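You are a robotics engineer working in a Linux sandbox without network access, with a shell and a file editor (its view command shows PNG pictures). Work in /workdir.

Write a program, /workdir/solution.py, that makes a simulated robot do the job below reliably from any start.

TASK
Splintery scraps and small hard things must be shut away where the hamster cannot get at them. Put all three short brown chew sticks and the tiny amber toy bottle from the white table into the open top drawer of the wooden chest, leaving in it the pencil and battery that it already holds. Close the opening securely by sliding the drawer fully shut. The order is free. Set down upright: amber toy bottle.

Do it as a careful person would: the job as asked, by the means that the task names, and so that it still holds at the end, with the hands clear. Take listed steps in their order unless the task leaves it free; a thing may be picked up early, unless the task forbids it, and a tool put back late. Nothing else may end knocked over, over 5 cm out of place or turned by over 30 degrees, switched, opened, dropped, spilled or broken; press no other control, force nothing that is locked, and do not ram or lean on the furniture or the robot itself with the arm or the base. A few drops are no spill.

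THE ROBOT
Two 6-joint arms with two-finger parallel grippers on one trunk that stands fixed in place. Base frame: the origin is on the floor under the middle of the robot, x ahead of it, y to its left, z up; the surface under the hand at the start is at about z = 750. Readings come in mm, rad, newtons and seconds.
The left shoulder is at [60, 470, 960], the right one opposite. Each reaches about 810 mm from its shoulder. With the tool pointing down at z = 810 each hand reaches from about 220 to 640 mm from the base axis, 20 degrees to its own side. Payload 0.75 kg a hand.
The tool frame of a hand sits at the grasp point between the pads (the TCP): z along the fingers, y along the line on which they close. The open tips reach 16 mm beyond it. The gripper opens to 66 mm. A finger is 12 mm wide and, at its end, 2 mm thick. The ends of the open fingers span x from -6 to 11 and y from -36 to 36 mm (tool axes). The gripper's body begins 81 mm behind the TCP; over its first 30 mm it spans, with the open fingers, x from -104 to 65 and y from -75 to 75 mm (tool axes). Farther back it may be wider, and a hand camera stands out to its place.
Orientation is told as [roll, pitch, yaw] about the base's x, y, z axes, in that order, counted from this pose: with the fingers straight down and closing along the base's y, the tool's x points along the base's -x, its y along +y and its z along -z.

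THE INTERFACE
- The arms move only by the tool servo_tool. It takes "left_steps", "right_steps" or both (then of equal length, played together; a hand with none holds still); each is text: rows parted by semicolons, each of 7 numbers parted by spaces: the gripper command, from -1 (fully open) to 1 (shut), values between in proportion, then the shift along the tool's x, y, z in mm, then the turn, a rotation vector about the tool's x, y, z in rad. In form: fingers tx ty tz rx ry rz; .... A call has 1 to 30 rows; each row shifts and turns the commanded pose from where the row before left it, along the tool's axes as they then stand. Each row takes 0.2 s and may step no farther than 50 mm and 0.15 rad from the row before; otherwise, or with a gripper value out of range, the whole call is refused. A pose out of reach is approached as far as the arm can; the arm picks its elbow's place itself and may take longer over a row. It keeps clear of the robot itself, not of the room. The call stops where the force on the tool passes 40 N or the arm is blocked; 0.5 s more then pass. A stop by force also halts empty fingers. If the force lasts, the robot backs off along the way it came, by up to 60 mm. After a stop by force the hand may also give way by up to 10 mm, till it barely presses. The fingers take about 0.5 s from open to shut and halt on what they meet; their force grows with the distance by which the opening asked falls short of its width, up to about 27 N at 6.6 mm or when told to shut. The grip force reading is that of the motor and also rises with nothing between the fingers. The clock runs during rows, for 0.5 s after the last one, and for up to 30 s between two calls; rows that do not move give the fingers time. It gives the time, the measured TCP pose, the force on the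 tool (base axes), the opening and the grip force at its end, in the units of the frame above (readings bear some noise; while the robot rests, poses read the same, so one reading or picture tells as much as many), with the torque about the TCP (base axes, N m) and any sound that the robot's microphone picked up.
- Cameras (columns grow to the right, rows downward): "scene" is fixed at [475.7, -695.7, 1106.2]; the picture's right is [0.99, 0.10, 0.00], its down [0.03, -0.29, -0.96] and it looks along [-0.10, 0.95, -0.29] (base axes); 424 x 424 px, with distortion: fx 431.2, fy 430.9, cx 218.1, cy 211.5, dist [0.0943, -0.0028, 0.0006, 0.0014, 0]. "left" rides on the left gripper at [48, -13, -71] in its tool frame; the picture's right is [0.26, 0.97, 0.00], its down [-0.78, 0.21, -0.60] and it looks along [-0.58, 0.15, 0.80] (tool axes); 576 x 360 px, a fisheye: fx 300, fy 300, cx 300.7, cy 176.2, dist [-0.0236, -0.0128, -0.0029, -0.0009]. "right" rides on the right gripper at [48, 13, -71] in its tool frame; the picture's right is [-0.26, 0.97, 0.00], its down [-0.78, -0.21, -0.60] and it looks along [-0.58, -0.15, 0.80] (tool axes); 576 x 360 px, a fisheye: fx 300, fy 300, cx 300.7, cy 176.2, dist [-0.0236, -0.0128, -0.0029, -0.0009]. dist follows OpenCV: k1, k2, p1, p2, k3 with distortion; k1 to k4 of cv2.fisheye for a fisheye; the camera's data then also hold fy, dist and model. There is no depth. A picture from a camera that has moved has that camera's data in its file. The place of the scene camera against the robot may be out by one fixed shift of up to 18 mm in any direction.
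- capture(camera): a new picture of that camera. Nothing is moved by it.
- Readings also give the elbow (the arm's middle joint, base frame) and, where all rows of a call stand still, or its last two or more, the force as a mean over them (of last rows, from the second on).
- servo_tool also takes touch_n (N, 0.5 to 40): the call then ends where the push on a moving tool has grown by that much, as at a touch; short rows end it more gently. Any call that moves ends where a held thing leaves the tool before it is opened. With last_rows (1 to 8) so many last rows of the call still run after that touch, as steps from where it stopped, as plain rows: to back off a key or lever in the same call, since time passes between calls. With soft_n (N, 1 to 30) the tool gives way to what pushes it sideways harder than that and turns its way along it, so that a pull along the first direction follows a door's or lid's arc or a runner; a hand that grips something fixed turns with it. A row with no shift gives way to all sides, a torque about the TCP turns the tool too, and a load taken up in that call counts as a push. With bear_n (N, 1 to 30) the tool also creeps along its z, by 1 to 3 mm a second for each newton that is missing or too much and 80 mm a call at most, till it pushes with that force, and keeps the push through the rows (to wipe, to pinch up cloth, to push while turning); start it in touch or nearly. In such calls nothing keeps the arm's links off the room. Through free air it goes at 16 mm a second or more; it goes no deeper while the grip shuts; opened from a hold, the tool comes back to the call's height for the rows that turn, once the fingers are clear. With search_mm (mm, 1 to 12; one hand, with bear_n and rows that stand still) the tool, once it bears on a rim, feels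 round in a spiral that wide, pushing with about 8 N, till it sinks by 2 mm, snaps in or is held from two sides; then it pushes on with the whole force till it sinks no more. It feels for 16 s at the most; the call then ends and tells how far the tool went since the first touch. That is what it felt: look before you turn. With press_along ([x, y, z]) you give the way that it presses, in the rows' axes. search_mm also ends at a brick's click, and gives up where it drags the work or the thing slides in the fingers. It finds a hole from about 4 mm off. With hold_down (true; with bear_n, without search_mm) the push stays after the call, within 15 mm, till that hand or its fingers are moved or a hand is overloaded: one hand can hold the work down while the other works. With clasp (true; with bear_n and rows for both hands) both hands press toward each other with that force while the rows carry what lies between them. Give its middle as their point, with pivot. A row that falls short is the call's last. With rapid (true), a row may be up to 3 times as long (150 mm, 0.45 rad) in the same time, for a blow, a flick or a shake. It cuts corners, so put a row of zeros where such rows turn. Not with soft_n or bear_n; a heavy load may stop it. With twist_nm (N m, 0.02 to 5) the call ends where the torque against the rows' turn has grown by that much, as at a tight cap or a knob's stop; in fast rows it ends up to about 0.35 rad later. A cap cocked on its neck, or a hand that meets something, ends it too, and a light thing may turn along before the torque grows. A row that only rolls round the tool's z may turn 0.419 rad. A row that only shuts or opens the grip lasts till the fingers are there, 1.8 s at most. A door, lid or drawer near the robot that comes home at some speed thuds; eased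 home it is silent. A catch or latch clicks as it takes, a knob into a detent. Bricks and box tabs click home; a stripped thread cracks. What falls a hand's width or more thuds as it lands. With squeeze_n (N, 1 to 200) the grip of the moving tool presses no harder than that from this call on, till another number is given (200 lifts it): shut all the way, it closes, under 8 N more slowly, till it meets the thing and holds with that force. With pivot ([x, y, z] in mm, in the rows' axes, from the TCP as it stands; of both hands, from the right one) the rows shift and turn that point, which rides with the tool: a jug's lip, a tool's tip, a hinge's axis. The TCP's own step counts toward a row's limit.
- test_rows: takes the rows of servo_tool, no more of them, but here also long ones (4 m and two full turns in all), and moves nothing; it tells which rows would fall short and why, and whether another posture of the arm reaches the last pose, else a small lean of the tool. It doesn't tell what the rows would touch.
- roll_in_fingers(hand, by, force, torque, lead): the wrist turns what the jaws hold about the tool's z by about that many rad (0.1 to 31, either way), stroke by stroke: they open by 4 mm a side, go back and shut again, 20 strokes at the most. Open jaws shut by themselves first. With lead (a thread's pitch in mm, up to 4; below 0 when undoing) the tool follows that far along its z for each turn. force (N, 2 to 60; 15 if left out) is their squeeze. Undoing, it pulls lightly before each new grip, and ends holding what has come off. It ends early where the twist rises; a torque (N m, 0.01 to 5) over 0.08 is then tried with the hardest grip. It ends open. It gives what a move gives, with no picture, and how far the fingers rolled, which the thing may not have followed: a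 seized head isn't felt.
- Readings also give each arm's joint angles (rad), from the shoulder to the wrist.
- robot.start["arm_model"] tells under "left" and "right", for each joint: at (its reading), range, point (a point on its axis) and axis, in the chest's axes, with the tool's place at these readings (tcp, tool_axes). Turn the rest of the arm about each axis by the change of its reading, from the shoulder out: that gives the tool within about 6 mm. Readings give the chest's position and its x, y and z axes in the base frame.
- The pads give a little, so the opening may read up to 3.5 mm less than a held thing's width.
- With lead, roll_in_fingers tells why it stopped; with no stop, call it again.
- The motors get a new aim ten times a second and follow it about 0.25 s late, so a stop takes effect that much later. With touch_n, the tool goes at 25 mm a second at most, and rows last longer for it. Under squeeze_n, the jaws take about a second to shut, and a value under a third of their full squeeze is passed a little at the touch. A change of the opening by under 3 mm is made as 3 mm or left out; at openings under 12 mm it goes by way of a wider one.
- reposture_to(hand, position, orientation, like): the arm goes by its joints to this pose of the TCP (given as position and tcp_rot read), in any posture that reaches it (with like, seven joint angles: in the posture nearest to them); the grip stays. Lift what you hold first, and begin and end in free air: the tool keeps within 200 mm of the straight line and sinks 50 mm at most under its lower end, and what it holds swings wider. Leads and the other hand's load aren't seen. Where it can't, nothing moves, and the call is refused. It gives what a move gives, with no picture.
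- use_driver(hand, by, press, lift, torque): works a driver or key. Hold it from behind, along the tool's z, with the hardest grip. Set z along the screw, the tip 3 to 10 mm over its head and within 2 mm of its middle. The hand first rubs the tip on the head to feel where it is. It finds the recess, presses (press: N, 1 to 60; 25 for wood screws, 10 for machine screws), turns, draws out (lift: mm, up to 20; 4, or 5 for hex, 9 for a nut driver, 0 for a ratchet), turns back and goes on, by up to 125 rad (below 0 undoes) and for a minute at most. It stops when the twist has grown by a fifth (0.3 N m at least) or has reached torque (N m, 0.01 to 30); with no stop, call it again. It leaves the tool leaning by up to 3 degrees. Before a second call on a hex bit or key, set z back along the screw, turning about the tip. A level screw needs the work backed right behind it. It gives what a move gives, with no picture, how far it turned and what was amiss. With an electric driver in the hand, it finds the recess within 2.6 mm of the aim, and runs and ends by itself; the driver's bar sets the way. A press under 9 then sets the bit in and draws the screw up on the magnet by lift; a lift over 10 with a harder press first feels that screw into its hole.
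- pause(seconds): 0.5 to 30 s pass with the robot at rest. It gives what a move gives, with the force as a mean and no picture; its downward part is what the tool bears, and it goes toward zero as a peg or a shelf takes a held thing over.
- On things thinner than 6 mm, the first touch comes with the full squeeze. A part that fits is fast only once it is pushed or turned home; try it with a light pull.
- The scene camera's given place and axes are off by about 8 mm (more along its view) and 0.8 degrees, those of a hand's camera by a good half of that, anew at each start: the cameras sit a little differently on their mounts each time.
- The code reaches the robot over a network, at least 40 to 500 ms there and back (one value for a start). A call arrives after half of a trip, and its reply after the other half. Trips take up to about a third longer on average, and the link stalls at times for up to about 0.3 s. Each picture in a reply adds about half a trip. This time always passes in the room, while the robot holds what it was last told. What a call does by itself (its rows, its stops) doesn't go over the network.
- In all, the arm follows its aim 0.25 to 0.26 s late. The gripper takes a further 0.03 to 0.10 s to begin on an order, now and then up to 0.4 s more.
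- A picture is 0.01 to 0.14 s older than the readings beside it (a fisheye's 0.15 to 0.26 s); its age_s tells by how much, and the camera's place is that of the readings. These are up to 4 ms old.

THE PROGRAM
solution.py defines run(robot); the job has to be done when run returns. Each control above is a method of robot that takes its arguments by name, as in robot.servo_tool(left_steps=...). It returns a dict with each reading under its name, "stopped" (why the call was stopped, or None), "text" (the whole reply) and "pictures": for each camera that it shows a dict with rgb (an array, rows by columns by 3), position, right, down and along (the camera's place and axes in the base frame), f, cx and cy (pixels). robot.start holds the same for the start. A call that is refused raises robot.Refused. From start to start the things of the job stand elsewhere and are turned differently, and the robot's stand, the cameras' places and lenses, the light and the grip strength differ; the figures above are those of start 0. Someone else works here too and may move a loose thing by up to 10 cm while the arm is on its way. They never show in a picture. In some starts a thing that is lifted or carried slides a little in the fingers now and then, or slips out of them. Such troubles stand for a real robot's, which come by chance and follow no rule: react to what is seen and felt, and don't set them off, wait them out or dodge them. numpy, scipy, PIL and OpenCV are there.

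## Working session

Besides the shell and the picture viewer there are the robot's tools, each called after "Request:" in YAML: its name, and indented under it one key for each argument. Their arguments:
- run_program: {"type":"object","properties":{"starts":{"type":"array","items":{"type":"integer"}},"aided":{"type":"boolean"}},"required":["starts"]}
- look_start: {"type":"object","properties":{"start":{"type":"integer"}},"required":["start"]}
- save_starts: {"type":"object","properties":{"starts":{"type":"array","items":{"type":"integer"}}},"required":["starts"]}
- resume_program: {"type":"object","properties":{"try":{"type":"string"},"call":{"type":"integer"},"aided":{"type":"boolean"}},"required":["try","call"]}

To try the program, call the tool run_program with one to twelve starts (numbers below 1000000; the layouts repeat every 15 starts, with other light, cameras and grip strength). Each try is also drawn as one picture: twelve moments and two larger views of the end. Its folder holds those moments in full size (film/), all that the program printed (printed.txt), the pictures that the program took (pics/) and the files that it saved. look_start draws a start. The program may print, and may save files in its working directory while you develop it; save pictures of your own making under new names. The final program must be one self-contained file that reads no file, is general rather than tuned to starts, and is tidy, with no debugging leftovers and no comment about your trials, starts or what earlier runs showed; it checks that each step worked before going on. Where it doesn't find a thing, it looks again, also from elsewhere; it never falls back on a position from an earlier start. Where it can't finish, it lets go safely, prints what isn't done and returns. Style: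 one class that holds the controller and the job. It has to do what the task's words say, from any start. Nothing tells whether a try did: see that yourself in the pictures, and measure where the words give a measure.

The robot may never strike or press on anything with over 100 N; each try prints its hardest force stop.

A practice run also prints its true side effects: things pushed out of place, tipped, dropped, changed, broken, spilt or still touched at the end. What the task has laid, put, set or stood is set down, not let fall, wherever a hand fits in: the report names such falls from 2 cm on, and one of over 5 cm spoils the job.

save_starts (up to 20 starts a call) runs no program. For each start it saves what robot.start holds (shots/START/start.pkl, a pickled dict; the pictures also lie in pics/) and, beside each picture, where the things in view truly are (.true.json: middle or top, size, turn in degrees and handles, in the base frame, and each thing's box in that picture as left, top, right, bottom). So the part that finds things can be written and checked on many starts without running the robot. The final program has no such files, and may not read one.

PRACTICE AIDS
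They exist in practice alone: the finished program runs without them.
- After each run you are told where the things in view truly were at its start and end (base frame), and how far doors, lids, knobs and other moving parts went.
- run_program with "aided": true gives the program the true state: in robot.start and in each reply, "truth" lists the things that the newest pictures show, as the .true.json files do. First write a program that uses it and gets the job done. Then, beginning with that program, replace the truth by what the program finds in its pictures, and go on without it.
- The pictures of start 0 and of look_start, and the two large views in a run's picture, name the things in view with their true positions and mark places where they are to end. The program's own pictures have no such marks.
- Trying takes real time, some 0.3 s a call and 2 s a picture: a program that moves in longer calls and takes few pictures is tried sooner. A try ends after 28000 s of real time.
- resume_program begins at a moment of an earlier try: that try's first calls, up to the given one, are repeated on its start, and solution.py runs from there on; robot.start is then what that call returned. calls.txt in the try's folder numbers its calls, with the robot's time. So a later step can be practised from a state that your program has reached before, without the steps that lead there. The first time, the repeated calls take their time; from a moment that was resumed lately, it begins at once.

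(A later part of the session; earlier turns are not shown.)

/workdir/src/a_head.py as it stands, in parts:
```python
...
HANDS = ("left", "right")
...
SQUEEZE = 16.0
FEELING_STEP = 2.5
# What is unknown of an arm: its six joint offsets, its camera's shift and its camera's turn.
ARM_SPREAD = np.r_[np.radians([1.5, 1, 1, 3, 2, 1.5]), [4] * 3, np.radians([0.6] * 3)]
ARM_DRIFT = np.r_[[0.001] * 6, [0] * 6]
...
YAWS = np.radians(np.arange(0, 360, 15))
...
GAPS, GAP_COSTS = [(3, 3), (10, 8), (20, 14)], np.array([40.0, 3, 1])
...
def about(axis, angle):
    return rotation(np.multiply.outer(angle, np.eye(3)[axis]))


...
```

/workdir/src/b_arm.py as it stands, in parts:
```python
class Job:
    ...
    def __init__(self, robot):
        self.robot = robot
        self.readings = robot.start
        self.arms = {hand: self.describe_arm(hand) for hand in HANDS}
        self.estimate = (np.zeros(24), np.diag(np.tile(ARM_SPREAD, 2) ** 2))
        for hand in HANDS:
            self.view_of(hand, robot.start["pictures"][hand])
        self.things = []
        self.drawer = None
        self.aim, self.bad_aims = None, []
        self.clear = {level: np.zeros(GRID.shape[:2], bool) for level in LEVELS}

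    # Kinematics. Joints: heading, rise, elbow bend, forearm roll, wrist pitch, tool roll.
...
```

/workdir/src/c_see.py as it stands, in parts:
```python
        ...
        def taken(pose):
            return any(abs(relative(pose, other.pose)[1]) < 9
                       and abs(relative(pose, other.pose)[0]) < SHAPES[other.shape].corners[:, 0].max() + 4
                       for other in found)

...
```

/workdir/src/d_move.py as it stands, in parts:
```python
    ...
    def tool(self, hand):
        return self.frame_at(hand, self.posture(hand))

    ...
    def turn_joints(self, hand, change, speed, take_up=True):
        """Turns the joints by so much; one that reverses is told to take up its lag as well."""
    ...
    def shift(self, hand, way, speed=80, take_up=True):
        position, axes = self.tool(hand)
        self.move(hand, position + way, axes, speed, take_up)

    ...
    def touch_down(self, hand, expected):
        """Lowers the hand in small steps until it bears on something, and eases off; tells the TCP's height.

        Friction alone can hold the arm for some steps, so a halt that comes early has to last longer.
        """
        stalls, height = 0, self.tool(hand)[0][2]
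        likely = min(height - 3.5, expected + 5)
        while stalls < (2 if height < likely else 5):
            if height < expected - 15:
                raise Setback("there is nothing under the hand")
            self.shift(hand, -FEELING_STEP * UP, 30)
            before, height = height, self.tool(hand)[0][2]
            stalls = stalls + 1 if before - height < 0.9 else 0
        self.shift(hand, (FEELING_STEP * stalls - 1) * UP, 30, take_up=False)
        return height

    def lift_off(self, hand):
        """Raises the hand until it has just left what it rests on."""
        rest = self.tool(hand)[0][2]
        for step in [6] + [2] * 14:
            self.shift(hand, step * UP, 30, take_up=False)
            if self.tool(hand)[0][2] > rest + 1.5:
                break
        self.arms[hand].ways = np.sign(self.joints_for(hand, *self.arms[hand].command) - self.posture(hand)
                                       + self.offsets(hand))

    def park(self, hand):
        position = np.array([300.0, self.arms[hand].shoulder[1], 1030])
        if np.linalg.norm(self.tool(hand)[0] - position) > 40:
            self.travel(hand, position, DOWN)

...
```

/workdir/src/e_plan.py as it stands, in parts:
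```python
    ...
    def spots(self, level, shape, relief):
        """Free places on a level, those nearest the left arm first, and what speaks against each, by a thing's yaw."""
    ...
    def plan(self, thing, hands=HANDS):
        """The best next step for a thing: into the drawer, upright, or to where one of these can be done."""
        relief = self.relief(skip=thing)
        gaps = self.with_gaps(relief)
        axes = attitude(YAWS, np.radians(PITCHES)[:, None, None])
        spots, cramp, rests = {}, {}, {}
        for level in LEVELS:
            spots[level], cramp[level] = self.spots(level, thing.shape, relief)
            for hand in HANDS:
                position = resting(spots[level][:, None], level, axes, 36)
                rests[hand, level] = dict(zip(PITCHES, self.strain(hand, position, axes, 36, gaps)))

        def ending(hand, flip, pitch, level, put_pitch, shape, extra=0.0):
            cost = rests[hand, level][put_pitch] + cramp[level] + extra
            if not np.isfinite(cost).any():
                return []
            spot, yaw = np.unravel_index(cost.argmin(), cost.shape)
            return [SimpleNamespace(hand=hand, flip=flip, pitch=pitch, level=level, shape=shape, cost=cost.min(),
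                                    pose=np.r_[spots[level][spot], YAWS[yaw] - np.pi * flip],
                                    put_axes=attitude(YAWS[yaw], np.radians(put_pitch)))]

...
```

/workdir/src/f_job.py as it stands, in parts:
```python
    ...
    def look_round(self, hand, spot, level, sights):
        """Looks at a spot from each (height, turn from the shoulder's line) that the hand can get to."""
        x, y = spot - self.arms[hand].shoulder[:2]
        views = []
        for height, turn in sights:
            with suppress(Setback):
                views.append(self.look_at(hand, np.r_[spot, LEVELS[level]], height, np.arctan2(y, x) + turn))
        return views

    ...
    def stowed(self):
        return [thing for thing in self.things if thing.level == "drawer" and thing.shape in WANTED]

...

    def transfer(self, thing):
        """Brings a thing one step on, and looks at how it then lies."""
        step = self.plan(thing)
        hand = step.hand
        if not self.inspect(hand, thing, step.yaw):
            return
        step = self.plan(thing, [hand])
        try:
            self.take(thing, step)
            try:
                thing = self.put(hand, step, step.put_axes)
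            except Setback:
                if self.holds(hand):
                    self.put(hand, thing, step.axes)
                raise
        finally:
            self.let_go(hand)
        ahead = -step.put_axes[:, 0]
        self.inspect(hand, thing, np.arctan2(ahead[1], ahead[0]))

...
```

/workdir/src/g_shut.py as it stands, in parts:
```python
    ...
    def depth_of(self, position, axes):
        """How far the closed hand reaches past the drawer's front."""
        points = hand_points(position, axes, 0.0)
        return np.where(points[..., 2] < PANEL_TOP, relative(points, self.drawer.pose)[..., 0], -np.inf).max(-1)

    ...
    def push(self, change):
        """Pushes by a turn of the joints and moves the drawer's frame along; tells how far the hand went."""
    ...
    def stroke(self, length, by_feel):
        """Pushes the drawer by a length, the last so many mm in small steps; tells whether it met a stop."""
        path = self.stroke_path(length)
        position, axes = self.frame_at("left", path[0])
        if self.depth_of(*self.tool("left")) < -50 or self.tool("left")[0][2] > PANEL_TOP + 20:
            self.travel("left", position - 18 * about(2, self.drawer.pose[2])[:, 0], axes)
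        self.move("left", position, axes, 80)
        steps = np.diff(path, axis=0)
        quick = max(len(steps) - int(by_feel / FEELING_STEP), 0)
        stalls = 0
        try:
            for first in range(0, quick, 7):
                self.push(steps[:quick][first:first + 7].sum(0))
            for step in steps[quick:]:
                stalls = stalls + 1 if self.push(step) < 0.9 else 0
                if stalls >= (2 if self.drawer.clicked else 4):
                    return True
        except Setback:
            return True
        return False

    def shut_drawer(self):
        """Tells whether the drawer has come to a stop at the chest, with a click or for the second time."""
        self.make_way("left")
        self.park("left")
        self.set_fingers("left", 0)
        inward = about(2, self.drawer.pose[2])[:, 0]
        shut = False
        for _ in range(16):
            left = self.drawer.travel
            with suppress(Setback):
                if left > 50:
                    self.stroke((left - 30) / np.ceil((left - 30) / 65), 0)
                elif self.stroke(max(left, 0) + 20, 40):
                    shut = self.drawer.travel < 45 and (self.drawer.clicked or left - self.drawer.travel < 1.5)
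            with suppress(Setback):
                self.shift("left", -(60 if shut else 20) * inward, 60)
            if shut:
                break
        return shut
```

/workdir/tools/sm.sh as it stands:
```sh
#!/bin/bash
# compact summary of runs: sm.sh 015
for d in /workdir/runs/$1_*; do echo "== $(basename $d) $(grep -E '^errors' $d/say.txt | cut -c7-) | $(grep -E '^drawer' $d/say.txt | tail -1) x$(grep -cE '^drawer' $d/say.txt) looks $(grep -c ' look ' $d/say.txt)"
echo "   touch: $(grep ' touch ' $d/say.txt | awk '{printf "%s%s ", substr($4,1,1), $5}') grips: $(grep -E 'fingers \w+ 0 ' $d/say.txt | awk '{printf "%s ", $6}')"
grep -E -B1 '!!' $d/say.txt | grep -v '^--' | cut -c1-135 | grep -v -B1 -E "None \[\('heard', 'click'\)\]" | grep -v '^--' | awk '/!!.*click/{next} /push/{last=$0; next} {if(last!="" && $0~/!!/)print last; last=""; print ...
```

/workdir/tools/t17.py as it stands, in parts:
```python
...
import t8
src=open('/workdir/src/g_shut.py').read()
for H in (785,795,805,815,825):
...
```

```bash
cd /workdir; python3 - <<'EOF'
def sub(f,a,b,n=1):
    s=open(f).read(); assert s.count(a)>=1,(f,a); open(f,'w').write(s.replace(a,b) if n==0 else s.replace(a,b,n))
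A='src/a_head.py'; C='src/c_see.py'; D='src/d_move.py'; G='src/g_shut.py'; E='src/e_plan.py'; F='src/f_job.py'
sub(D,'''            stalls = stalls + 1 if before - height < 0.9 else 0
        self.shift''','''            stalls = stalls + 1 if before - height < 0.9 else 0
            if stalls and self.readings[hand + "_ft_force"][2] > FIRM_TOUCH:
                break
        self.shift''')
sub(A,"FEELING_STEP = 2.5\n","FEELING_STEP = 2.5\nFIRM_TOUCH = 15.0\n")
s=open(D).read(); a=s.index('    def lift_off'); b=s.index('    def park')
s=s[:a]+'''    def lift_off(self, hand):
        """Raises the arm from the shoulder until the hand has just left what it rests on."""
        rest = self.tool(hand)[0][2]
        for step in [0.012] + [0.0035] * 14:
            self.turn_joints(hand, step * np.eye(6)[1], 30, take_up=False)
            if self.tool(hand)[0][2] > rest + 1.2:
                break
        self.arms[hand].ways[1] = 1

'''+s[b:]
open(D,'w').write(s)
sub(G,'''                stalls = stalls + 1 if self.push(step) < 0.9 else 0
                if stalls >= (2 if self.drawer.clicked else 4):
                    return True
''','''                gain = self.push(step)
                stalls = stalls + 1 if gain < 0.9 else 0
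                if stalls >= 4 or (self.drawer.clicked and gain < 1.4):
                    return True
''')
sub(G,'''    def shut_drawer(self):''','''    def back_off(self, distance):
        """Draws the left hand back to a distance from the drawer's front."""
        for _ in range(4):
            lacking = distance + self.depth_of(*self.tool("left"))
            if lacking < 0.4 * distance:
                return
            with suppress(Setback):
                self.shift("left", -lacking * about(2, self.drawer.pose[2])[:, 0], 60)

    def shut_drawer(self):''')
sub(G,'''        inward = about(2, self.drawer.pose[2])[:, 0]
        shut = False
''','''        shut = False
''')
sub(G,'''            with suppress(Setback):
                self.shift("left", -(60 if shut else 20) * inward, 60)
''','''            self.back_off(60 if shut else 20)
''')
# making room
sub(E,'''            spots[level], cramp[level] = self.spots(level, thing.shape, relief)
''','''            spots[level], cramp[level] = self.spots(level, thing.shape, relief)
            if level == thing.level == "drawer":
                cramp[level] += 8 * (np.linalg.norm(spots[level] - thing.pose[:2], axis=1, keepdims=True) < 110)
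''')
sub(E,'''level=level, shape=shape, cost=cost.min(),
                                    pose''','''level=level, shape=shape, cost=cost.min(),
                                    cramped=cost.min() > GAP_COSTS[0], pose''')
sub(E,'''cramped=cost.min() > GAP_COSTS[0], pose=np.r_[spots[level][spot], YAWS[yaw] - np.pi * flip],
''','''cramped=cost.min() > GAP_COSTS[0],
                                    pose=np.r_[spots[level][spot], YAWS[yaw] - np.pi * flip],
''')
sub(F,'''    def transfer(self, thing):
        """Brings a thing one step on, and looks at how it then lies."""
        step = self.plan(thing)
        hand = step.hand
''','''    def transfer(self, thing, hands=HANDS):
        """Brings a thing one step on, and looks at how it then lies."""
        step = self.plan(thing, hands)
        sticks = [other for other in self.stowed() if other.kind == "stick"]
        if step.cramped and step.hand == "right" and sticks and self.spare_moves:
            # What the right hand reaches of the drawer is full: the left hand clears the place last taken.
            self.spare_moves -= 1
            return self.transfer(sticks[-1], ["left"])
        hand = step.hand
''')
sub('src/b_arm.py',"        self.aim, self.bad_aims = None, []\n","        self.aim, self.bad_aims = None, []\n        self.spare_moves = 2\n")
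EOF
sed -n '/def plan/,$p' src/e_plan.py | head -30; tools/mk.sh; cat tools/t8.py
```

```text
    def plan(self, thing, hands=HANDS):
        """The best next step for a thing: into the drawer, upright, or to where one of these can be done."""
        relief = self.relief(skip=thing)
        gaps = self.with_gaps(relief)
        axes = attitude(YAWS, np.radians(PITCHES)[:, None, None])
        spots, cramp, rests = {}, {}, {}
        for level in LEVELS:
            spots[level], cramp[level] = self.spots(level, thing.shape, relief)
            if level == thing.level == "drawer":
                cramp[level] += 8 * (np.linalg.norm(spots[level] - thing.pose[:2], axis=1, keepdims=True) < 110)
            for hand in HANDS:
                position = resting(spots[level][:, None], level, axes, 36)
                rests[hand, level] = dict(zip(PITCHES, self.strain(hand, position, axes, 36, gaps)))

        def ending(hand, flip, pitch, level, put_pitch, shape, extra=0.0):
            cost = rests[hand, level][put_pitch] + cramp[level] + extra
            if not np.isfinite(cost).any():
                return []
            spot, yaw = np.unravel_index(cost.argmin(), cost.shape)
            return [SimpleNamespace(hand=hand, flip=flip, pitch=pitch, level=level, shape=shape, cost=cost.min(),
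                                    cramped=cost.min() > GAP_COSTS[0],
                                    pose=np.r_[spots[level][spot], YAWS[yaw] - np.pi * flip],
                                    put_axes=attitude(YAWS[yaw], np.radians(put_pitch)))]

        holds = list(itertools.product(HANDS, (0, 1), PITCHES))
        if thing.shape == "fallen bottle":
            steps = [step for hand in HANDS for flip, (pitch, put_pitch) in enumerate(RAISING_PITCHES)
                     for step in ending(hand, flip, pitch, "table", put_pitch, "bottle")]
        else:
            steps = [step for hold in holds for step in ending(*hold, "drawer", hold[2], thing.shape)]
1231 solution.py
# offline planner test on true layouts
from replay import *
S=build('a','b','c','d','e')
def truth(s):
    T={}
    for f in glob.glob(f'/workdir/shots/{s}/pics/*.true.json'):
        d=json.load(open(f)); d=d if isinstance(d,list) else d.get('things',d)
        for t in d: T[(t['name'],tuple(t.get('centre',t.get('top',[0]))))]=t
    return T
def setup(s):
    st=pickle.load(open(f'/workdir/shots/{s}/start.pkl','rb')); j=S.Job(types.SimpleNamespace(start=st)); T=truth(s)
    D=np.array([c for (n,c) in T if n.endswith('inside')][0][:2])-[208,0]
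    j.drawer=types.SimpleNamespace(pose=np.r_[D,0],travel=340.)
    x,y=np.moveaxis(S.GRID-D,-1,0)
    j.clear['table']=(x>-145)&(y<-256)&(x<400)&(y>-700)&~((abs(y+426)<14)&(abs(x-215)<70))&(np.hypot(x-195,y+516)>62)
    px,py=np.moveaxis(S.relative(S.GRID,np.r_[D+[179,3],np.radians(-73)]),-1,0)
    j.clear['drawer']=(x>31)&(x<327)&(abs(y)<150)&~((abs(px)<85)&(abs(py)<6))&(np.hypot(x-280,y+12)>25)
    for (n,c),t in T.items():
        if n in('chew stick','amber toy bottle'):
            k=n.split()[-1]; j.things.append(types.SimpleNamespace(shape=k,kind=k,level='table',pose=np.r_[c[:2],np.radians(t['yaw'])]))
    j.things.sort(key=lambda t:t.shape)
    return j,D
def show(j,t,D):
    p=j.plan(t); z=p.axes[:,2]
    sk=np.degrees((p.yaw-t.pose[2]+np.pi/2)%np.pi-np.pi/2); roll=np.degrees(np.arcsin(p.axes[2,1]))
    o='%s%s>%s p%d%s c%.0f'%(p.hand[0],'' ,p.level[0],p.pitch,(' s%d r%d'%(sk,roll) if t.shape=='stick' and (abs(sk)>1 or abs(roll)>1) else ''),p.cost)+'(%d,%d)'%tuple(p.pose[:2]-D)
    t.pose,t.level,t.shape=p.pose,p.level,p.shape
    return o
if __name__=='__main__':
  for s in map(int,sys.argv[1:]):
    j,D=setup(s); t0=time.time(); n=0; out=[]
    for t in j.things:
        o=[]
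        while t.level!='drawer' and len(o)<4:
            try: o.append(show(j,t,D)); n+=1
            except S.Setback as e: o.append('FAIL'); break
        out.append(t.shape[0].upper()+': '+' '.join(o))
    print(s,'%.1fs'%((time.time()-t0)/n),' | '.join(out))
```

Request:
run_program:
  starts: [68,70,73,74,60,61]

```text
start 68: the program ran to its end; ended at 409 s after 291 calls; force stops 0; side effects: none; picture: runs/016_start68/film.png
truly, at the start (base frame, mm): chew stick middle [446.0, -236.0, 755.0], turned -91.0 degrees; top right craft chest drawer inside top [523.0, 106.0, 790.0], turned -90.0 degrees; chew stick middle [342.0, -301.0, 755.0], turned -58.0 degrees; chew stick middle [621.0, -196.0, 755.0], turned -44.0 degrees; amber toy bottle middle [439.0, -309.0, 766.0], turned 80.0 degrees; top right craft chest drawer middle [469.0, 106.0, 805.0], slid to 340.0 (shut 0.0, open 343.0); pencil middle [494.0, 109.0, 794.0], turned -73.0 degrees; teaspoon middle [530.0, -320.0, 757.0], turned 5.0 degrees; feed bowl middle [510.0, -410.0, 767.0], turned -90.0 degrees; aa battery middle [595.0, 94.0, 797.0], turned -70.0 degrees; tongs arm middle [522.0, -479.0, 754.0], turned to -0.0 degrees (shut 0.0, open 8.0); kitchen scale tare button middle [624.0, -405.0, 769.0], slid to -0.0 (shut 0.0, open 2.0); bamboo feeding tongs middle [521.0, -490.0, 754.0], turned -90.0 degrees; apple piece middle [473.0, -553.0, 767.0], turned 72.0 degrees; pumpkin seed middle [557.0, -542.0, 763.0], turned -6.0 degrees; pumpkin seed middle [523.0, -561.0, 763.0], turned -7.0 degrees
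truly, at the end (base frame, mm): chew stick middle [798.0, 65.0, 796.0], turned -105.0 degrees; chew stick middle [774.0, 125.0, 796.0], turned 76.0 degrees; chew stick middle [737.0, 65.0, 796.0], turned 120.0 degrees; amber toy bottle middle [756.0, 4.0, 807.0], turned 116.0 degrees; top right craft chest drawer middle [809.0, 106.0, 805.0], slid to 0.0 (shut 0.0, open 343.0); apple piece middle [473.0, -553.0, 767.0], turned 72.0 degrees; pumpkin seed middle [470.0, -588.0, 763.0], turned -54.0 degrees; bamboo feeding tongs middle [521.0, -490.0, 754.0], turned -90.0 degrees; feed bowl middle [510.0, -410.0, 767.0], turned -90.0 degrees; tongs arm middle [522.0, -479.0, 754.0], turned to -0.0 degrees (shut 0.0, open 8.0); carrot cube middle [477.0, -632.0, 767.0], turned 73.0 degrees; apple piece middle [508.0, -612.0, 767.0], turned -84.0 degrees; wooden board middle [515.0, -620.0, 756.0], turned -88.0 degrees; carrot cube middle [556.0, -586.0, 768.0], turned -55.0 degrees; food pellet middle [516.0, -657.0, 768.0], turned -34.0 degrees; food pellet middle [554.0, -627.0, 768.0], turned 71.0 degrees
truly, parts that move: top right craft chest drawer slides from 0 (shut) to 343 (open) mm: 340 at the start, -0 to 340 on the way, 0 at the end; tongs arm turns from 0 (shut) to 8 (open) degrees: -0 at the start, -0 to -0 on the way, -0 at the end; kitchen scale tare button slides from 0 (shut) to 2 (open) mm: -0 at the start, -0 to -0 on the way, -0 at the end; second right craft chest drawer slides from 0 (shut) to 343 (open) mm: 0 at the start, 0 to 0 on the way, 0 at the end; third right craft chest drawer slides from 0 (shut) to 343 (open) mm: 0 at the start, 0 to 0 on the way, 0 at the end; top left craft chest drawer slides from 0 (shut) to 343 (open) mm: 0 at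 the start, 0 to 0 on the way, 0 at the end; second left craft chest drawer slides from 0 (shut) to 343 (open) mm: 0 at the start, 0 to 0 on the way, 0 at the end
Done: everything is in the drawer, and it is shut.

start 70: the program ran to its end; ended at 488 s after 354 calls; force stops 0; side effects: none; picture: runs/016_start70/film.png
truly, at the start (base frame, mm): chew stick middle [318.0, -167.0, 755.0], turned -85.0 degrees; top right craft chest drawer inside top [573.0, 256.0, 790.0], turned -90.0 degrees; chew stick middle [499.0, -37.0, 755.0], turned 47.0 degrees; chew stick middle [507.0, -117.0, 755.0], turned 162.0 degrees; amber toy bottle middle [276.0, -73.0, 766.0], turned -67.0 degrees; top right craft chest drawer middle [519.0, 256.0, 805.0], slid to 340.0 (shut 0.0, open 343.0); pencil middle [544.0, 259.0, 794.0], turned -73.0 degrees; aa battery middle [645.0, 244.0, 797.0], turned -70.0 degrees; feed bowl middle [560.0, -260.0, 767.0], turned -90.0 degrees; teaspoon middle [580.0, -170.0, 757.0], turned 5.0 degrees; bamboo feeding tongs middle [571.0, -340.0, 754.0], turned -90.0 degrees; tongs arm middle [572.0, -329.0, 754.0], turned to -0.0 degrees (shut 0.0, open 8.0)
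truly, at the end (base frame, mm): chew stick middle [807.0, 297.0, 796.0], turned -31.0 degrees; chew stick middle [865.0, 176.0, 796.0], turned 89.0 degrees; amber toy bottle middle [825.0, 216.0, 807.0], turned -70.0 degrees; top right craft chest drawer middle [859.0, 256.0, 805.0], slid to -0.0 (shut 0.0, open 343.0); carrot cube middle [527.0, -482.0, 767.0], turned 73.0 degrees; apple piece middle [523.0, -403.0, 767.0], turned 72.0 degrees; food pellet middle [525.0, -530.0, 768.0], turned -87.0 degrees; apple piece middle [558.0, -462.0, 767.0], turned -84.0 degrees; food pellet middle [566.0, -507.0, 768.0], turned -34.0 degrees; broccoli floret middle [558.0, -539.0, 768.0], turned -59.0 degrees; wooden board middle [565.0, -470.0, 756.0], turned -88.0 degrees; bamboo feeding tongs middle [571.0, -340.0, 754.0], turned -90.0 degrees; carrot mini sushi middle [535.0, -654.0, 765.0], turned -56.0 degrees; food pellet middle [604.0, -477.0, 768.0], turned 71.0 degrees; carrot cube middle [606.0, -436.0, 768.0], turned -55.0 degrees; tongs arm middle [572.0, -329.0, 754.0], turned to -0.0 degrees (shut 0.0, open 8.0)
truly, parts that move: top right craft chest drawer slides from 0 (shut) to 343 (open) mm: 340 at the start, -0 to 340 on the way, -0 at the end; tongs arm turns from 0 (shut) to 8 (open) degrees: -0 at the start, -0 to -0 on the way, -0 at the end; kitchen scale tare button slides from 0 (shut) to 2 (open) mm: -0 at the start, -0 to -0 on the way, -0 at the end; second right craft chest drawer slides from 0 (shut) to 343 (open) mm: 0 at the start, 0 to 0 on the way, 0 at the end; third right craft chest drawer slides from 0 (shut) to 343 (open) mm: 0 at the start, 0 to 0 on the way, 0 at the end; top left craft chest drawer slides from 0 (shut) to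 343 (open) mm: 0 at the start, 0 to 0 on the way, 0 at the end; second left craft chest drawer slides from 0 (shut) to 343 (open) mm: 0 at the start, 0 to 0 on the way, 0 at the end
Done: everything is in the drawer, and it is shut.

start 73: the program ran to its end; ended at 671 s after 447 calls; force stops 0; side effects: none; picture: runs/016_start73/film.png
truly, at the start (base frame, mm): chew stick middle [334.0, -178.0, 755.0], turned -111.0 degrees; top right craft chest drawer inside top [573.0, 156.0, 790.0], turned -90.0 degrees; chew stick middle [603.0, -182.0, 755.0], turned -137.0 degrees; chew stick middle [481.0, -198.0, 755.0], turned 112.0 degrees; amber toy bottle middle [425.0, -251.0, 766.0], turned -88.0 degrees; top right craft chest drawer middle [519.0, 156.0, 805.0], slid to 340.0 (shut 0.0, open 343.0); teaspoon middle [580.0, -270.0, 757.0], turned 5.0 degrees; feed bowl middle [560.0, -360.0, 767.0], turned -90.0 degrees; pencil middle [544.0, 159.0, 794.0], turned -73.0 degrees; bamboo feeding tongs middle [571.0, -440.0, 754.0], turned -90.0 degrees; tongs arm middle [572.0, -429.0, 754.0], turned to -0.0 degrees (shut 0.0, open 8.0); kitchen scale tare button middle [674.0, -355.0, 769.0], slid to -0.0 (shut 0.0, open 2.0); aa battery middle [645.0, 144.0, 797.0], turned -70.0 degrees; apple piece middle [523.0, -503.0, 767.0], turned 72.0 degrees; pumpkin seed middle [573.0, -511.0, 763.0], turned -7.0 degrees; pumpkin seed middle [520.0, -538.0, 763.0], turned -54.0 degrees
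truly, at the end (base frame, mm): chew stick middle [799.0, 140.0, 796.0], turned -135.0 degrees; chew stick middle [942.0, 200.0, 796.0], turned -31.0 degrees; chew stick middle [800.0, 201.0, 796.0], turned 30.0 degrees; amber toy bottle middle [819.0, 65.0, 807.0], turned -128.0 degrees; top right craft chest drawer middle [859.0, 156.0, 805.0], slid to 0.0 (shut 0.0, open 343.0); apple piece middle [523.0, -503.0, 767.0], turned 72.0 degrees; carrot cube middle [527.0, -582.0, 767.0], turned 73.0 degrees; bamboo feeding tongs middle [571.0, -440.0, 754.0], turned -90.0 degrees; apple piece middle [558.0, -562.0, 767.0], turned -84.0 degrees; food pellet middle [525.0, -630.0, 768.0], turned -87.0 degrees; feed bowl middle [560.0, -360.0, 767.0], turned -90.0 degrees; tongs arm middle [572.0, -429.0, 754.0], turned to -0.0 degrees (shut 0.0, open 8.0); wooden board middle [565.0, -570.0, 756.0], turned -88.0 degrees; food pellet middle [566.0, -607.0, 768.0], turned -34.0 degrees; broccoli floret middle [558.0, -639.0, 768.0], turned -59.0 degrees; carrot cube middle [606.0, -536.0, 768.0], turned -55.0 degrees
truly, parts that move: top right craft chest drawer slides from 0 (shut) to 343 (open) mm: 340 at the start, -0 to 340 on the way, 0 at the end; tongs arm turns from 0 (shut) to 8 (open) degrees: -0 at the start, -0 to -0 on the way, -0 at the end; kitchen scale tare button slides from 0 (shut) to 2 (open) mm: -0 at the start, -0 to -0 on the way, -0 at the end; second right craft chest drawer slides from 0 (shut) to 343 (open) mm: 0 at the start, 0 to 0 on the way, 0 at the end; third right craft chest drawer slides from 0 (shut) to 343 (open) mm: 0 at the start, 0 to 0 on the way, 0 at the end; desk lamp switch slides from 0 (shut) to 2 (open) mm: -0 at the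 start, -0 to -0 on the way, -0 at the end; top left craft chest drawer slides from 0 (shut) to 343 (open) mm: 0 at the start, 0 to 0 on the way, 0 at the end; second left craft chest drawer slides from 0 (shut) to 343 (open) mm: 0 at the start, 0 to 0 on the way, 0 at the end
Done: everything is in the drawer, and it is shut.

start 74: the program ran to its end; ended at 652 s after 422 calls; force stops 0; side effects: none; picture: runs/016_start74/film.png
truly, at the start (base frame, mm): chew stick middle [381.0, -22.0, 755.0], turned 144.0 degrees; top right craft chest drawer inside top [573.0, 256.0, 790.0], turned -90.0 degrees; chew stick middle [517.0, -26.0, 755.0], turned 7.0 degrees; chew stick middle [572.0, -95.0, 755.0], turned 9.0 degrees; amber toy bottle middle [406.0, -148.0, 766.0], turned -106.0 degrees; top right craft chest drawer middle [519.0, 256.0, 805.0], slid to 340.0 (shut 0.0, open 343.0); pencil middle [544.0, 259.0, 794.0], turned -73.0 degrees; teaspoon middle [580.0, -170.0, 757.0], turned 5.0 degrees; feed bowl middle [560.0, -260.0, 767.0], turned -90.0 degrees; aa battery middle [645.0, 244.0, 797.0], turned -70.0 degrees; bamboo feeding tongs middle [571.0, -340.0, 754.0], turned -90.0 degrees; tongs arm middle [572.0, -329.0, 754.0], turned to -0.0 degrees (shut 0.0, open 8.0); apple piece middle [523.0, -403.0, 767.0], turned 72.0 degrees; kitchen scale tare button middle [674.0, -255.0, 769.0], slid to -0.0 (shut 0.0, open 2.0)
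truly, at the end (base frame, mm): chew stick middle [913.0, 321.0, 796.0], turned 105.0 degrees; chew stick middle [817.0, 184.0, 796.0], turned 90.0 degrees; chew stick middle [791.0, 323.0, 796.0], turned -30.0 degrees; amber toy bottle middle [815.0, 261.0, 807.0], turned -29.0 degrees; top right craft chest drawer middle [859.0, 256.0, 805.0], slid to -0.0 (shut 0.0, open 343.0); carrot cube middle [527.0, -482.0, 767.0], turned 73.0 degrees; apple piece middle [523.0, -403.0, 767.0], turned 72.0 degrees; food pellet middle [525.0, -530.0, 768.0], turned -87.0 degrees; apple piece middle [558.0, -462.0, 767.0], turned -84.0 degrees; food pellet middle [566.0, -507.0, 768.0], turned -34.0 degrees; broccoli floret middle [558.0, -539.0, 768.0], turned -59.0 degrees; wooden board middle [565.0, -470.0, 756.0], turned -88.0 degrees; bamboo feeding tongs middle [571.0, -340.0, 754.0], turned -90.0 degrees; carrot mini sushi middle [535.0, -654.0, 765.0], turned -56.0 degrees; food pellet middle [604.0, -476.0, 768.0], turned 71.0 degrees; carrot cube middle [606.0, -436.0, 768.0], turned -55.0 degrees
truly, parts that move: top right craft chest drawer slides from 0 (shut) to 343 (open) mm: 340 at the start, -0 to 340.5 on the way, -0 at the end; tongs arm turns from 0 (shut) to 8 (open) degrees: -0 at the start, -0 to -0 on the way, -0 at the end; kitchen scale tare button slides from 0 (shut) to 2 (open) mm: -0 at the start, -0 to -0 on the way, -0 at the end; second right craft chest drawer slides from 0 (shut) to 343 (open) mm: 0 at the start, 0 to 0 on the way, 0 at the end; third right craft chest drawer slides from 0 (shut) to 343 (open) mm: 0 at the start, 0 to 0 on the way, 0 at the end; top left craft chest drawer slides from 0 (shut) to 343 (open) mm: 0 at the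 start, 0 to 0 on the way, 0 at the end; second left craft chest drawer slides from 0 (shut) to 343 (open) mm: 0 at the start, 0 to 0 on the way, 0 at the end
Done: everything is in the drawer, and it is shut.

start 60: the program ran to its end; ended at 721 s after 439 calls; force stops 2, the hardest at 40 N; side effects: none; picture: runs/016_start60/film.png
truly, at the start (base frame, mm): chew stick middle [430.0, -114.0, 755.0], turned 5.0 degrees; top right craft chest drawer inside top [623.0, 256.0, 790.0], turned -90.0 degrees; chew stick middle [577.0, -101.0, 755.0], turned 3.0 degrees; chew stick middle [567.0, -25.0, 755.0], turned 151.0 degrees; amber toy bottle middle [483.0, -168.0, 766.0], turned -9.0 degrees; top right craft chest drawer middle [569.0, 256.0, 805.0], slid to 340.0 (shut 0.0, open 343.0); pencil middle [594.0, 259.0, 794.0], turned -73.0 degrees; feed bowl middle [610.0, -260.0, 767.0], turned -90.0 degrees; teaspoon middle [630.0, -170.0, 757.0], turned 5.0 degrees; bamboo feeding tongs middle [621.0, -340.0, 754.0], turned -90.0 degrees; tongs arm middle [622.0, -329.0, 754.0], turned to -0.0 degrees (shut 0.0, open 8.0); aa battery middle [695.0, 244.0, 797.0], turned -70.0 degrees
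truly, at the end (base frame, mm): chew stick middle [828.0, 277.0, 796.0], turned 150.0 degrees; chew stick middle [830.0, 336.0, 796.0], turned -46.0 degrees; chew stick middle [950.0, 332.0, 796.0], turned -136.0 degrees; amber toy bottle middle [851.0, 197.0, 807.0], turned 55.0 degrees; top right craft chest drawer middle [880.0, 256.0, 805.0], slid to 28.5 (shut 0.0, open 343.0); carrot cube middle [577.0, -482.0, 767.0], turned 73.0 degrees; apple piece middle [573.0, -403.0, 767.0], turned 72.0 degrees; food pellet middle [575.0, -530.0, 768.0], turned -87.0 degrees; apple piece middle [608.0, -462.0, 767.0], turned -84.0 degrees; broccoli floret middle [608.0, -539.0, 768.0], turned -59.0 degrees; food pellet middle [616.0, -507.0, 768.0], turned -34.0 degrees; wooden board middle [615.0, -470.0, 756.0], turned -88.0 degrees; pumpkin seed middle [623.0, -411.0, 763.0], turned -7.0 degrees; bamboo feeding tongs middle [621.0, -340.0, 754.0], turned -90.0 degrees; carrot mini sushi middle [585.0, -654.0, 765.0], turned -56.0 degrees
truly, parts that move: top right craft chest drawer slides from 0 (shut) to 343 (open) mm: 340 at the start, 28.5 to 340 on the way, 28.5 at the end; tongs arm turns from 0 (shut) to 8 (open) degrees: -0 at the start, -0 to -0 on the way, -0 at the end; kitchen scale tare button slides from 0 (shut) to 2 (open) mm: -0 at the start, -0 to -0 on the way, -0 at the end; second right craft chest drawer slides from 0 (shut) to 343 (open) mm: 0 at the start, 0 to 0 on the way, 0 at the end; desk lamp switch slides from 0 (shut) to 2 (open) mm: -0 at the start, -0 to -0 on the way, -0 at the end; top left craft chest drawer slides from 0 (shut) to 343 (open) mm: 0 at the start, 0 to 0 on the way, 0 at the end; third right craft chest drawer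 slides from 0 (shut) to 343 (open) mm: 0 at the start, 0 to 0 on the way, 0 at the end; second left craft chest drawer slides from 0 (shut) to 343 (open) mm: 0 at the start, 0 to 0 on the way, 0 at the end
Setback: stopped in row 2 (left hand): the force on the tool passed its limit at 40 N (the readings are from after the stop); the commanded pose is now the measured one
Done: everything is in the drawer, and it is shut.

start 61: the program ran to its end; ended at 649 s after 416 calls; force stops 0; side effects: none; picture: runs/016_start61/film.png
truly, at the start (base frame, mm): chew stick middle [360.0, -130.0, 755.0], turned 0.0 degrees; top right craft chest drawer inside top [573.0, 156.0, 790.0], turned -90.0 degrees; chew stick middle [343.0, -178.0, 755.0], turned 148.0 degrees; chew stick middle [518.0, -209.0, 755.0], turned -143.0 degrees; amber toy bottle middle [516.0, -147.0, 766.0], turned -144.0 degrees; top right craft chest drawer middle [519.0, 156.0, 805.0], slid to 340.0 (shut 0.0, open 343.0); teaspoon middle [580.0, -270.0, 757.0], turned 5.0 degrees; feed bowl middle [560.0, -360.0, 767.0], turned -90.0 degrees; pencil middle [544.0, 159.0, 794.0], turned -73.0 degrees; bamboo feeding tongs middle [571.0, -440.0, 754.0], turned -90.0 degrees; tongs arm middle [572.0, -429.0, 754.0], turned to -0.0 degrees (shut 0.0, open 8.0); kitchen scale tare button middle [674.0, -355.0, 769.0], slid to -0.0 (shut 0.0, open 2.0); aa battery middle [645.0, 144.0, 797.0], turned -70.0 degrees; apple piece middle [523.0, -503.0, 767.0], turned 72.0 degrees
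truly, at the end (base frame, mm): chew stick middle [811.0, 119.0, 796.0], turned 61.0 degrees; chew stick middle [793.0, 181.0, 796.0], turned 60.0 degrees; chew stick middle [936.0, 194.0, 796.0], turned -30.0 degrees; amber toy bottle middle [831.0, 56.0, 807.0], turned 123.0 degrees; top right craft chest drawer middle [859.0, 156.0, 805.0], slid to 0.0 (shut 0.0, open 343.0); apple piece middle [523.0, -503.0, 767.0], turned 72.0 degrees; carrot cube middle [527.0, -582.0, 767.0], turned 73.0 degrees; bamboo feeding tongs middle [571.0, -440.0, 754.0], turned -90.0 degrees; food pellet middle [525.0, -630.0, 768.0], turned -87.0 degrees; apple piece middle [558.0, -562.0, 767.0], turned -84.0 degrees; feed bowl middle [560.0, -360.0, 767.0], turned -90.0 degrees; tongs arm middle [572.0, -429.0, 754.0], turned to -0.0 degrees (shut 0.0, open 8.0); wooden board middle [565.0, -570.0, 756.0], turned -88.0 degrees; food pellet middle [566.0, -607.0, 768.0], turned -34.0 degrees; broccoli floret middle [558.0, -639.0, 768.0], turned -59.0 degrees; carrot cube middle [606.0, -536.0, 768.0], turned -55.0 degrees
truly, parts that move: top right craft chest drawer slides from 0 (shut) to 343 (open) mm: 340 at the start, -0 to 340 on the way, 0 at the end; tongs arm turns from 0 (shut) to 8 (open) degrees: -0 at the start, -0 to -0 on the way, -0 at the end; kitchen scale tare button slides from 0 (shut) to 2 (open) mm: -0 at the start, -0 to -0 on the way, -0 at the end; second right craft chest drawer slides from 0 (shut) to 343 (open) mm: 0 at the start, 0 to 0 on the way, 0 at the end; desk lamp switch slides from 0 (shut) to 2 (open) mm: -0 at the start, -0 to -0 on the way, -0 at the end; third right craft chest drawer slides from 0 (shut) to 343 (open) mm: 0 at the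 start, 0 to 0 on the way, 0 at the end; top left craft chest drawer slides from 0 (shut) to 343 (open) mm: 0 at the start, 0 to 0 on the way, 0 at the end; second left craft chest drawer slides from 0 (shut) to 343 (open) mm: 0 at the start, 0 to 0 on the way, 0 at the end
Done: everything is in the drawer, and it is shut.
```

```bash
cd /workdir; tools/sm.sh 016; tail -45 runs/016_start60/say.txt | cut -c1-200; tail -1 runs/016_start70/say.txt; grep -v '   \.' runs/016_start70/say.txt | grep -B3 'fingers left 0 0.0' | cut -c1-220
```

```text
== 016_start60  [-0.2  0.   0.   1.6 -0.7 -2.4] [ 1.3  0.1  0.2 -3.9 -1.7 -1.2] [True, True] | drawer [418. 256.] 0.5 341.0 0.48 x3 looks 32
   touch: r1.6 r5.3 l2.6 l2.2 r2.0 r2.7 l4.2 l1.4 l3.6 l3.6 r1.8 r3.9 l3.7 l4.8 l4.5 l2.4  grips: 11.5 11.2 10.1 10.1 10.1 10.1 10.1 10.1 0.0 
   . #246 t403 l [566. -19. 897.] err [ 0.3 -0.8  0.5] [ 0.1  0.2 -0.3] F [10.5, -10.9, -5.4]
   !! 247 stopped in row 2 (left hand): the force on the tool passed its limit at 40 N (the readings are from after the stop); the comm
   . #435 t712 l [704. 377. 819.] err [ 1.4 -3.6 10.5] [-0.5 -0.5 -0.8] F [-29.1, 5.4, 1.6]
   !! 436 stopped in row 4 (left hand): the force on the tool passed its limit at 40 N (the readings are from after the stop); the comm
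#436 t714 stroke [50.3 40. ] True left 30.3 [] F [-19.2, 3.7, -1.4]
== 016_start61  [ 0.9  0.3 -0.1 -2.  -1.4 -0.5] [-0.1  0.2  0.2 -0.5 -2.5 -0. ] [True, True] | drawer [372. 156.] 0.0 343.0 0.47 x3 looks 34
   touch: r1.6 r3.5 l1.6 l4.5 r1.1 r1.0 l1.5 l2.1 l1.6 l3.4 r0.3 r1.1 l1.5 l3.0  grips: 11.5 11.5 10.4 10.4 10.4 10.4 10.0 0.0 
#413 t642 stroke [54.4 40. ] True left 4.5 [] F [-22.3, 2.0, 13.6]
== 016_start68  [-0.1  0.4 -0.3 -0.9 -0.5 -0.3] [-1.3  0.3 -0.4  0.7  1.8  0.7] [True, True] | drawer [318. 102.] 0.0 346.0 0.54 x3 looks 26
   touch: r3.6 r7.2 r2.5 r1.8 r2.4 r3.3 r4.9 r3.9  grips: 11.3 10.1 10.1 10.1 0.0 
#288 t402 stroke [52.3 40. ] True left 9.7 [] F [-27.5, 4.9, 16.5]
== 016_start70  [-1.1 -0.  -0.2  4.3  2.3  0.2] [ 0.   0.1 -0.3  0.1  1.8  0.1] [True, True] | drawer [360. 260.] 0.0 340.0 0.56 x3 looks 28
   touch: l2.3 l4.3 r3.0 r2.0 l2.8 l1.3 l3.3 l1.9 r1.8 r1.3 l2.2 l1.6  grips: 11.3 10.3 10.1 10.3 10.3 10.1 0.0 
#351 t482 stroke [47.6 40. ] True left 1.7 [] F [-8.9, 0.6, 9.2]
== 016_start73  [-0.1  0.1  0.1 -0.4 -0.8  2.4] [-0.8  0.5  0.3  1.5  0.1 -0.1] [True, True] | drawer [368. 154.] 0.0 336.0 0.54 x3 looks 33
   touch: r1.8 r5.1 l3.0 l3.1 r1.6 r2.5 l3.0 l0.8 r1.4 r2.6 l2.4 l2.8 r1.5 r1.4 l2.5 l2.9  grips: 11.4 11.0 10.3 10.3 10.3 10.3 10.3 10.3 0.0 
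#444 t663 stroke [49. 40.] True left -2.1 [] F [-22.8, 2.3, 13.4]
== 016_start74  [-0.2  0.2 -0.2  0.3 -1.3  3.5] [ 0.7  0.6  0.2 -3.2 -1.2  2.5] [True, False] | drawer [356. 256.] 0.0 356.0 0.47 x3 looks 37
   touch: r5.3 r8.4 l4.7 l6.1 r5.9 r4.9 l3.7 l2.8 r5.6 r4.7 l3.3 l3.5 l3.0 l2.3  grips: 11.3 11.3 10.2 10.2 10.1 10.2 10.2 0.0 
#419 t645 stroke [52.4 40. ] True left -0.0 [] F [-25.5, 3.3, 13.2]
   . #403 t657 l [448. 377. 861.] err [-0.7  3.4  3.2] [ 1.1 -0.3  0.7] F [-14.0, 3.8, 0.2]
   . #404 t658 push 18.5 F [-13.9, 2.1, 2.4] []
   . #405 t660 push 12.2 F [-16.0, 1.5, 13.0] []
   . #406 t661 push 16.6 F [-23.2, 2.6, 10.3] []
   . #407 t663 push 18.6 F [-20.7, 1.3, 11.1] []
   . #408 t664 push 10.1 F [-19.3, 3.4, 11.6] []
#408 t664 stroke [63.7  0. ] False left 226.4 [] F [-19.3, 3.4, 11.6]
   . #409 t666 l [505. 380. 860.] err [ 4.9 -0.8 -1.3] [-0.5 -0.8  0.3] F [17.1, -1.7, -5.9]
   . #410 t668 l [507. 378. 861.] err [-1.3  0.9  3.6] [ 0.7 -0.5  0.1] F [-16.0, 4.2, 0.0]
   . #411 t670 push 19.2 F [-13.1, 1.2, 3.3] []
   . #412 t671 push 12.9 F [-13.7, 2.9, 12.2] []
   . #413 t672 push 18.2 F [-12.7, 3.0, 12.9] []
   . #414 t674 push 11.6 F [-17.2, 3.7, 12.5] []
#414 t674 stroke [49.1  0. ] False left 182.8 [] F [-17.2, 3.7, 12.5]
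   . #415 t676 l [548. 379. 862.] err [ 3.1 -1.2 -3.7] [-0.1 -0.7  0.1] F [17.9, -2.3, -5.0]
   . #416 t678 l [551. 378. 860.] err [-1.2  2.   4.5] [ 0.2 -0.3 -0.3] F [-16.9, 2.7, 0.1]
   . #417 t679 push 19.7 F [-11.6, 2.0, 3.0] []
   . #418 t681 push 12.8 F [-23.6, 3.0, 12.1] []
   . #419 t682 push 18.1 F [-20.3, 2.7, 10.9] []
   . #420 t684 push 15.4 F [-16.6, 2.2, 11.1] []
#420 t684 stroke [50.9  0. ] False left 135.2 [] F [-16.6, 2.2, 11.1]
   . #421 t685 l [595. 379. 862.] err [ 3.2  0.1 -6.1] [-0.2 -0.4  0.1] F [18.3, -1.7, -4.3]
   . #422 t688 l [599. 378. 860.] err [-0.7  3.4  6.4] [ 0.7 -0.6  1. ] F [-18.5, 3.5, -0.3]
   . #423 t689 push 18.5 F [-12.2, 1.1, 6.6] []
   . #424 t691 push 14.3 F [-19.6, 3.1, 10.7] []
   . #425 t692 push 18.3 F [-17.4, 2.7, 9.8] []
   . #426 t694 push 15.6 F [-26.4, 3.8, 10.3] []
#426 t694 stroke [52.6  0. ] False left 87.3 [] F [-26.4, 3.8, 10.3]
   . #427 t695 l [642. 383. 864.] err [ 1.9 -3.3 -6.5] [-0.5 -0.2  0.1] F [20.3, -1.9, -5.2]
   . #428 t698 l [648. 376. 819.] err [1.8 1.9 7.8] [-0.1 -0.9  0.2] F [-21.0, 6.3, 1.7]
   . #429 t699 push 15.1 F [-19.1, 3.0, 10.7] []
   . #430 t701 push 17.7 F [-19.8, 4.1, 10.6] []
   . #431 t703 push 18.7 F [-20.5, 3.4, 11.3] []
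   . #432 t705 push 18.8 F [-13.9, 2.4, 9.7] []
   . #433 t706 push 1.6 F [-19.2, 4.2, 9.0] []
#433 t706 stroke [57.3  0. ] False left 30.3 [] F [-19.2, 4.2, 9.0]
   . #434 t707 l [695. 377. 823.] err [-0.2 -1.4 -9.3] [ 0.8  0.3 -1. ] F [19.4, -5.2, -11.3]
   . #435 t712 l [704. 377. 819.] err [ 1.4 -3.6 10.5] [-0.5 -0.5 -0.8] F [-29.1, 5.4, 1.6]
   !! 436 stopped in row 4 (left hand): the force on the tool passed its limit at 40 N (the readings are from after the stop); the commanded pose is now the measured one []
SETBACK stopped in row 4 (left hand): the force on the tool passed its limit at 40 N (the readings are from after the stop); the commanded pose is now the measured one
#436 t714 stroke [50.3 40. ] True left 30.3 [] F [-19.2, 3.7, -1.4]
   . #437 t716 l [660. 373. 830.] err [ 0.   0.2 -7.5] [-0.2  0.2 -0. ] F [22.8, -5.2, -6.9]
   . #438 t717 l [660. 373. 842.] err [-1.5  0.  -1.4] [ 0.4  0.4 -0.4] F [-1.4, 0.8, -9.5]
   . #439 t720 l [ 300.  470. 1030.] err [-1.3  3.1  4.8] [-0.3 -1.9 -0.2] F [12.3, -1.0, 4.4]
#439 t720 end bd[542.6 200.8] sd[518.4 281. ] sd[520.8 340.6] sd[640.7 336.5]
#354 t488 end bd[479. 219.] sd[460.9 299.9] sd[593.3 298.3] sd[520.3 178.5]
#291 t400 look left [501. 252. 953.] sd2[520.9 178.7] bd3[479.6 218.8] / 4
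#294 t404 look left [ 372.  324. 1050.] sd3[461.3 299.6] sd3[593.5 298. ] / 4
#297 t408 look left [ 373.  234. 1050.] sd4[460.9 299.9] sd3[520.3 178.5] bd4[479. 219.] / 4
#299 t415 fingers left 0 0.0 13.8
```

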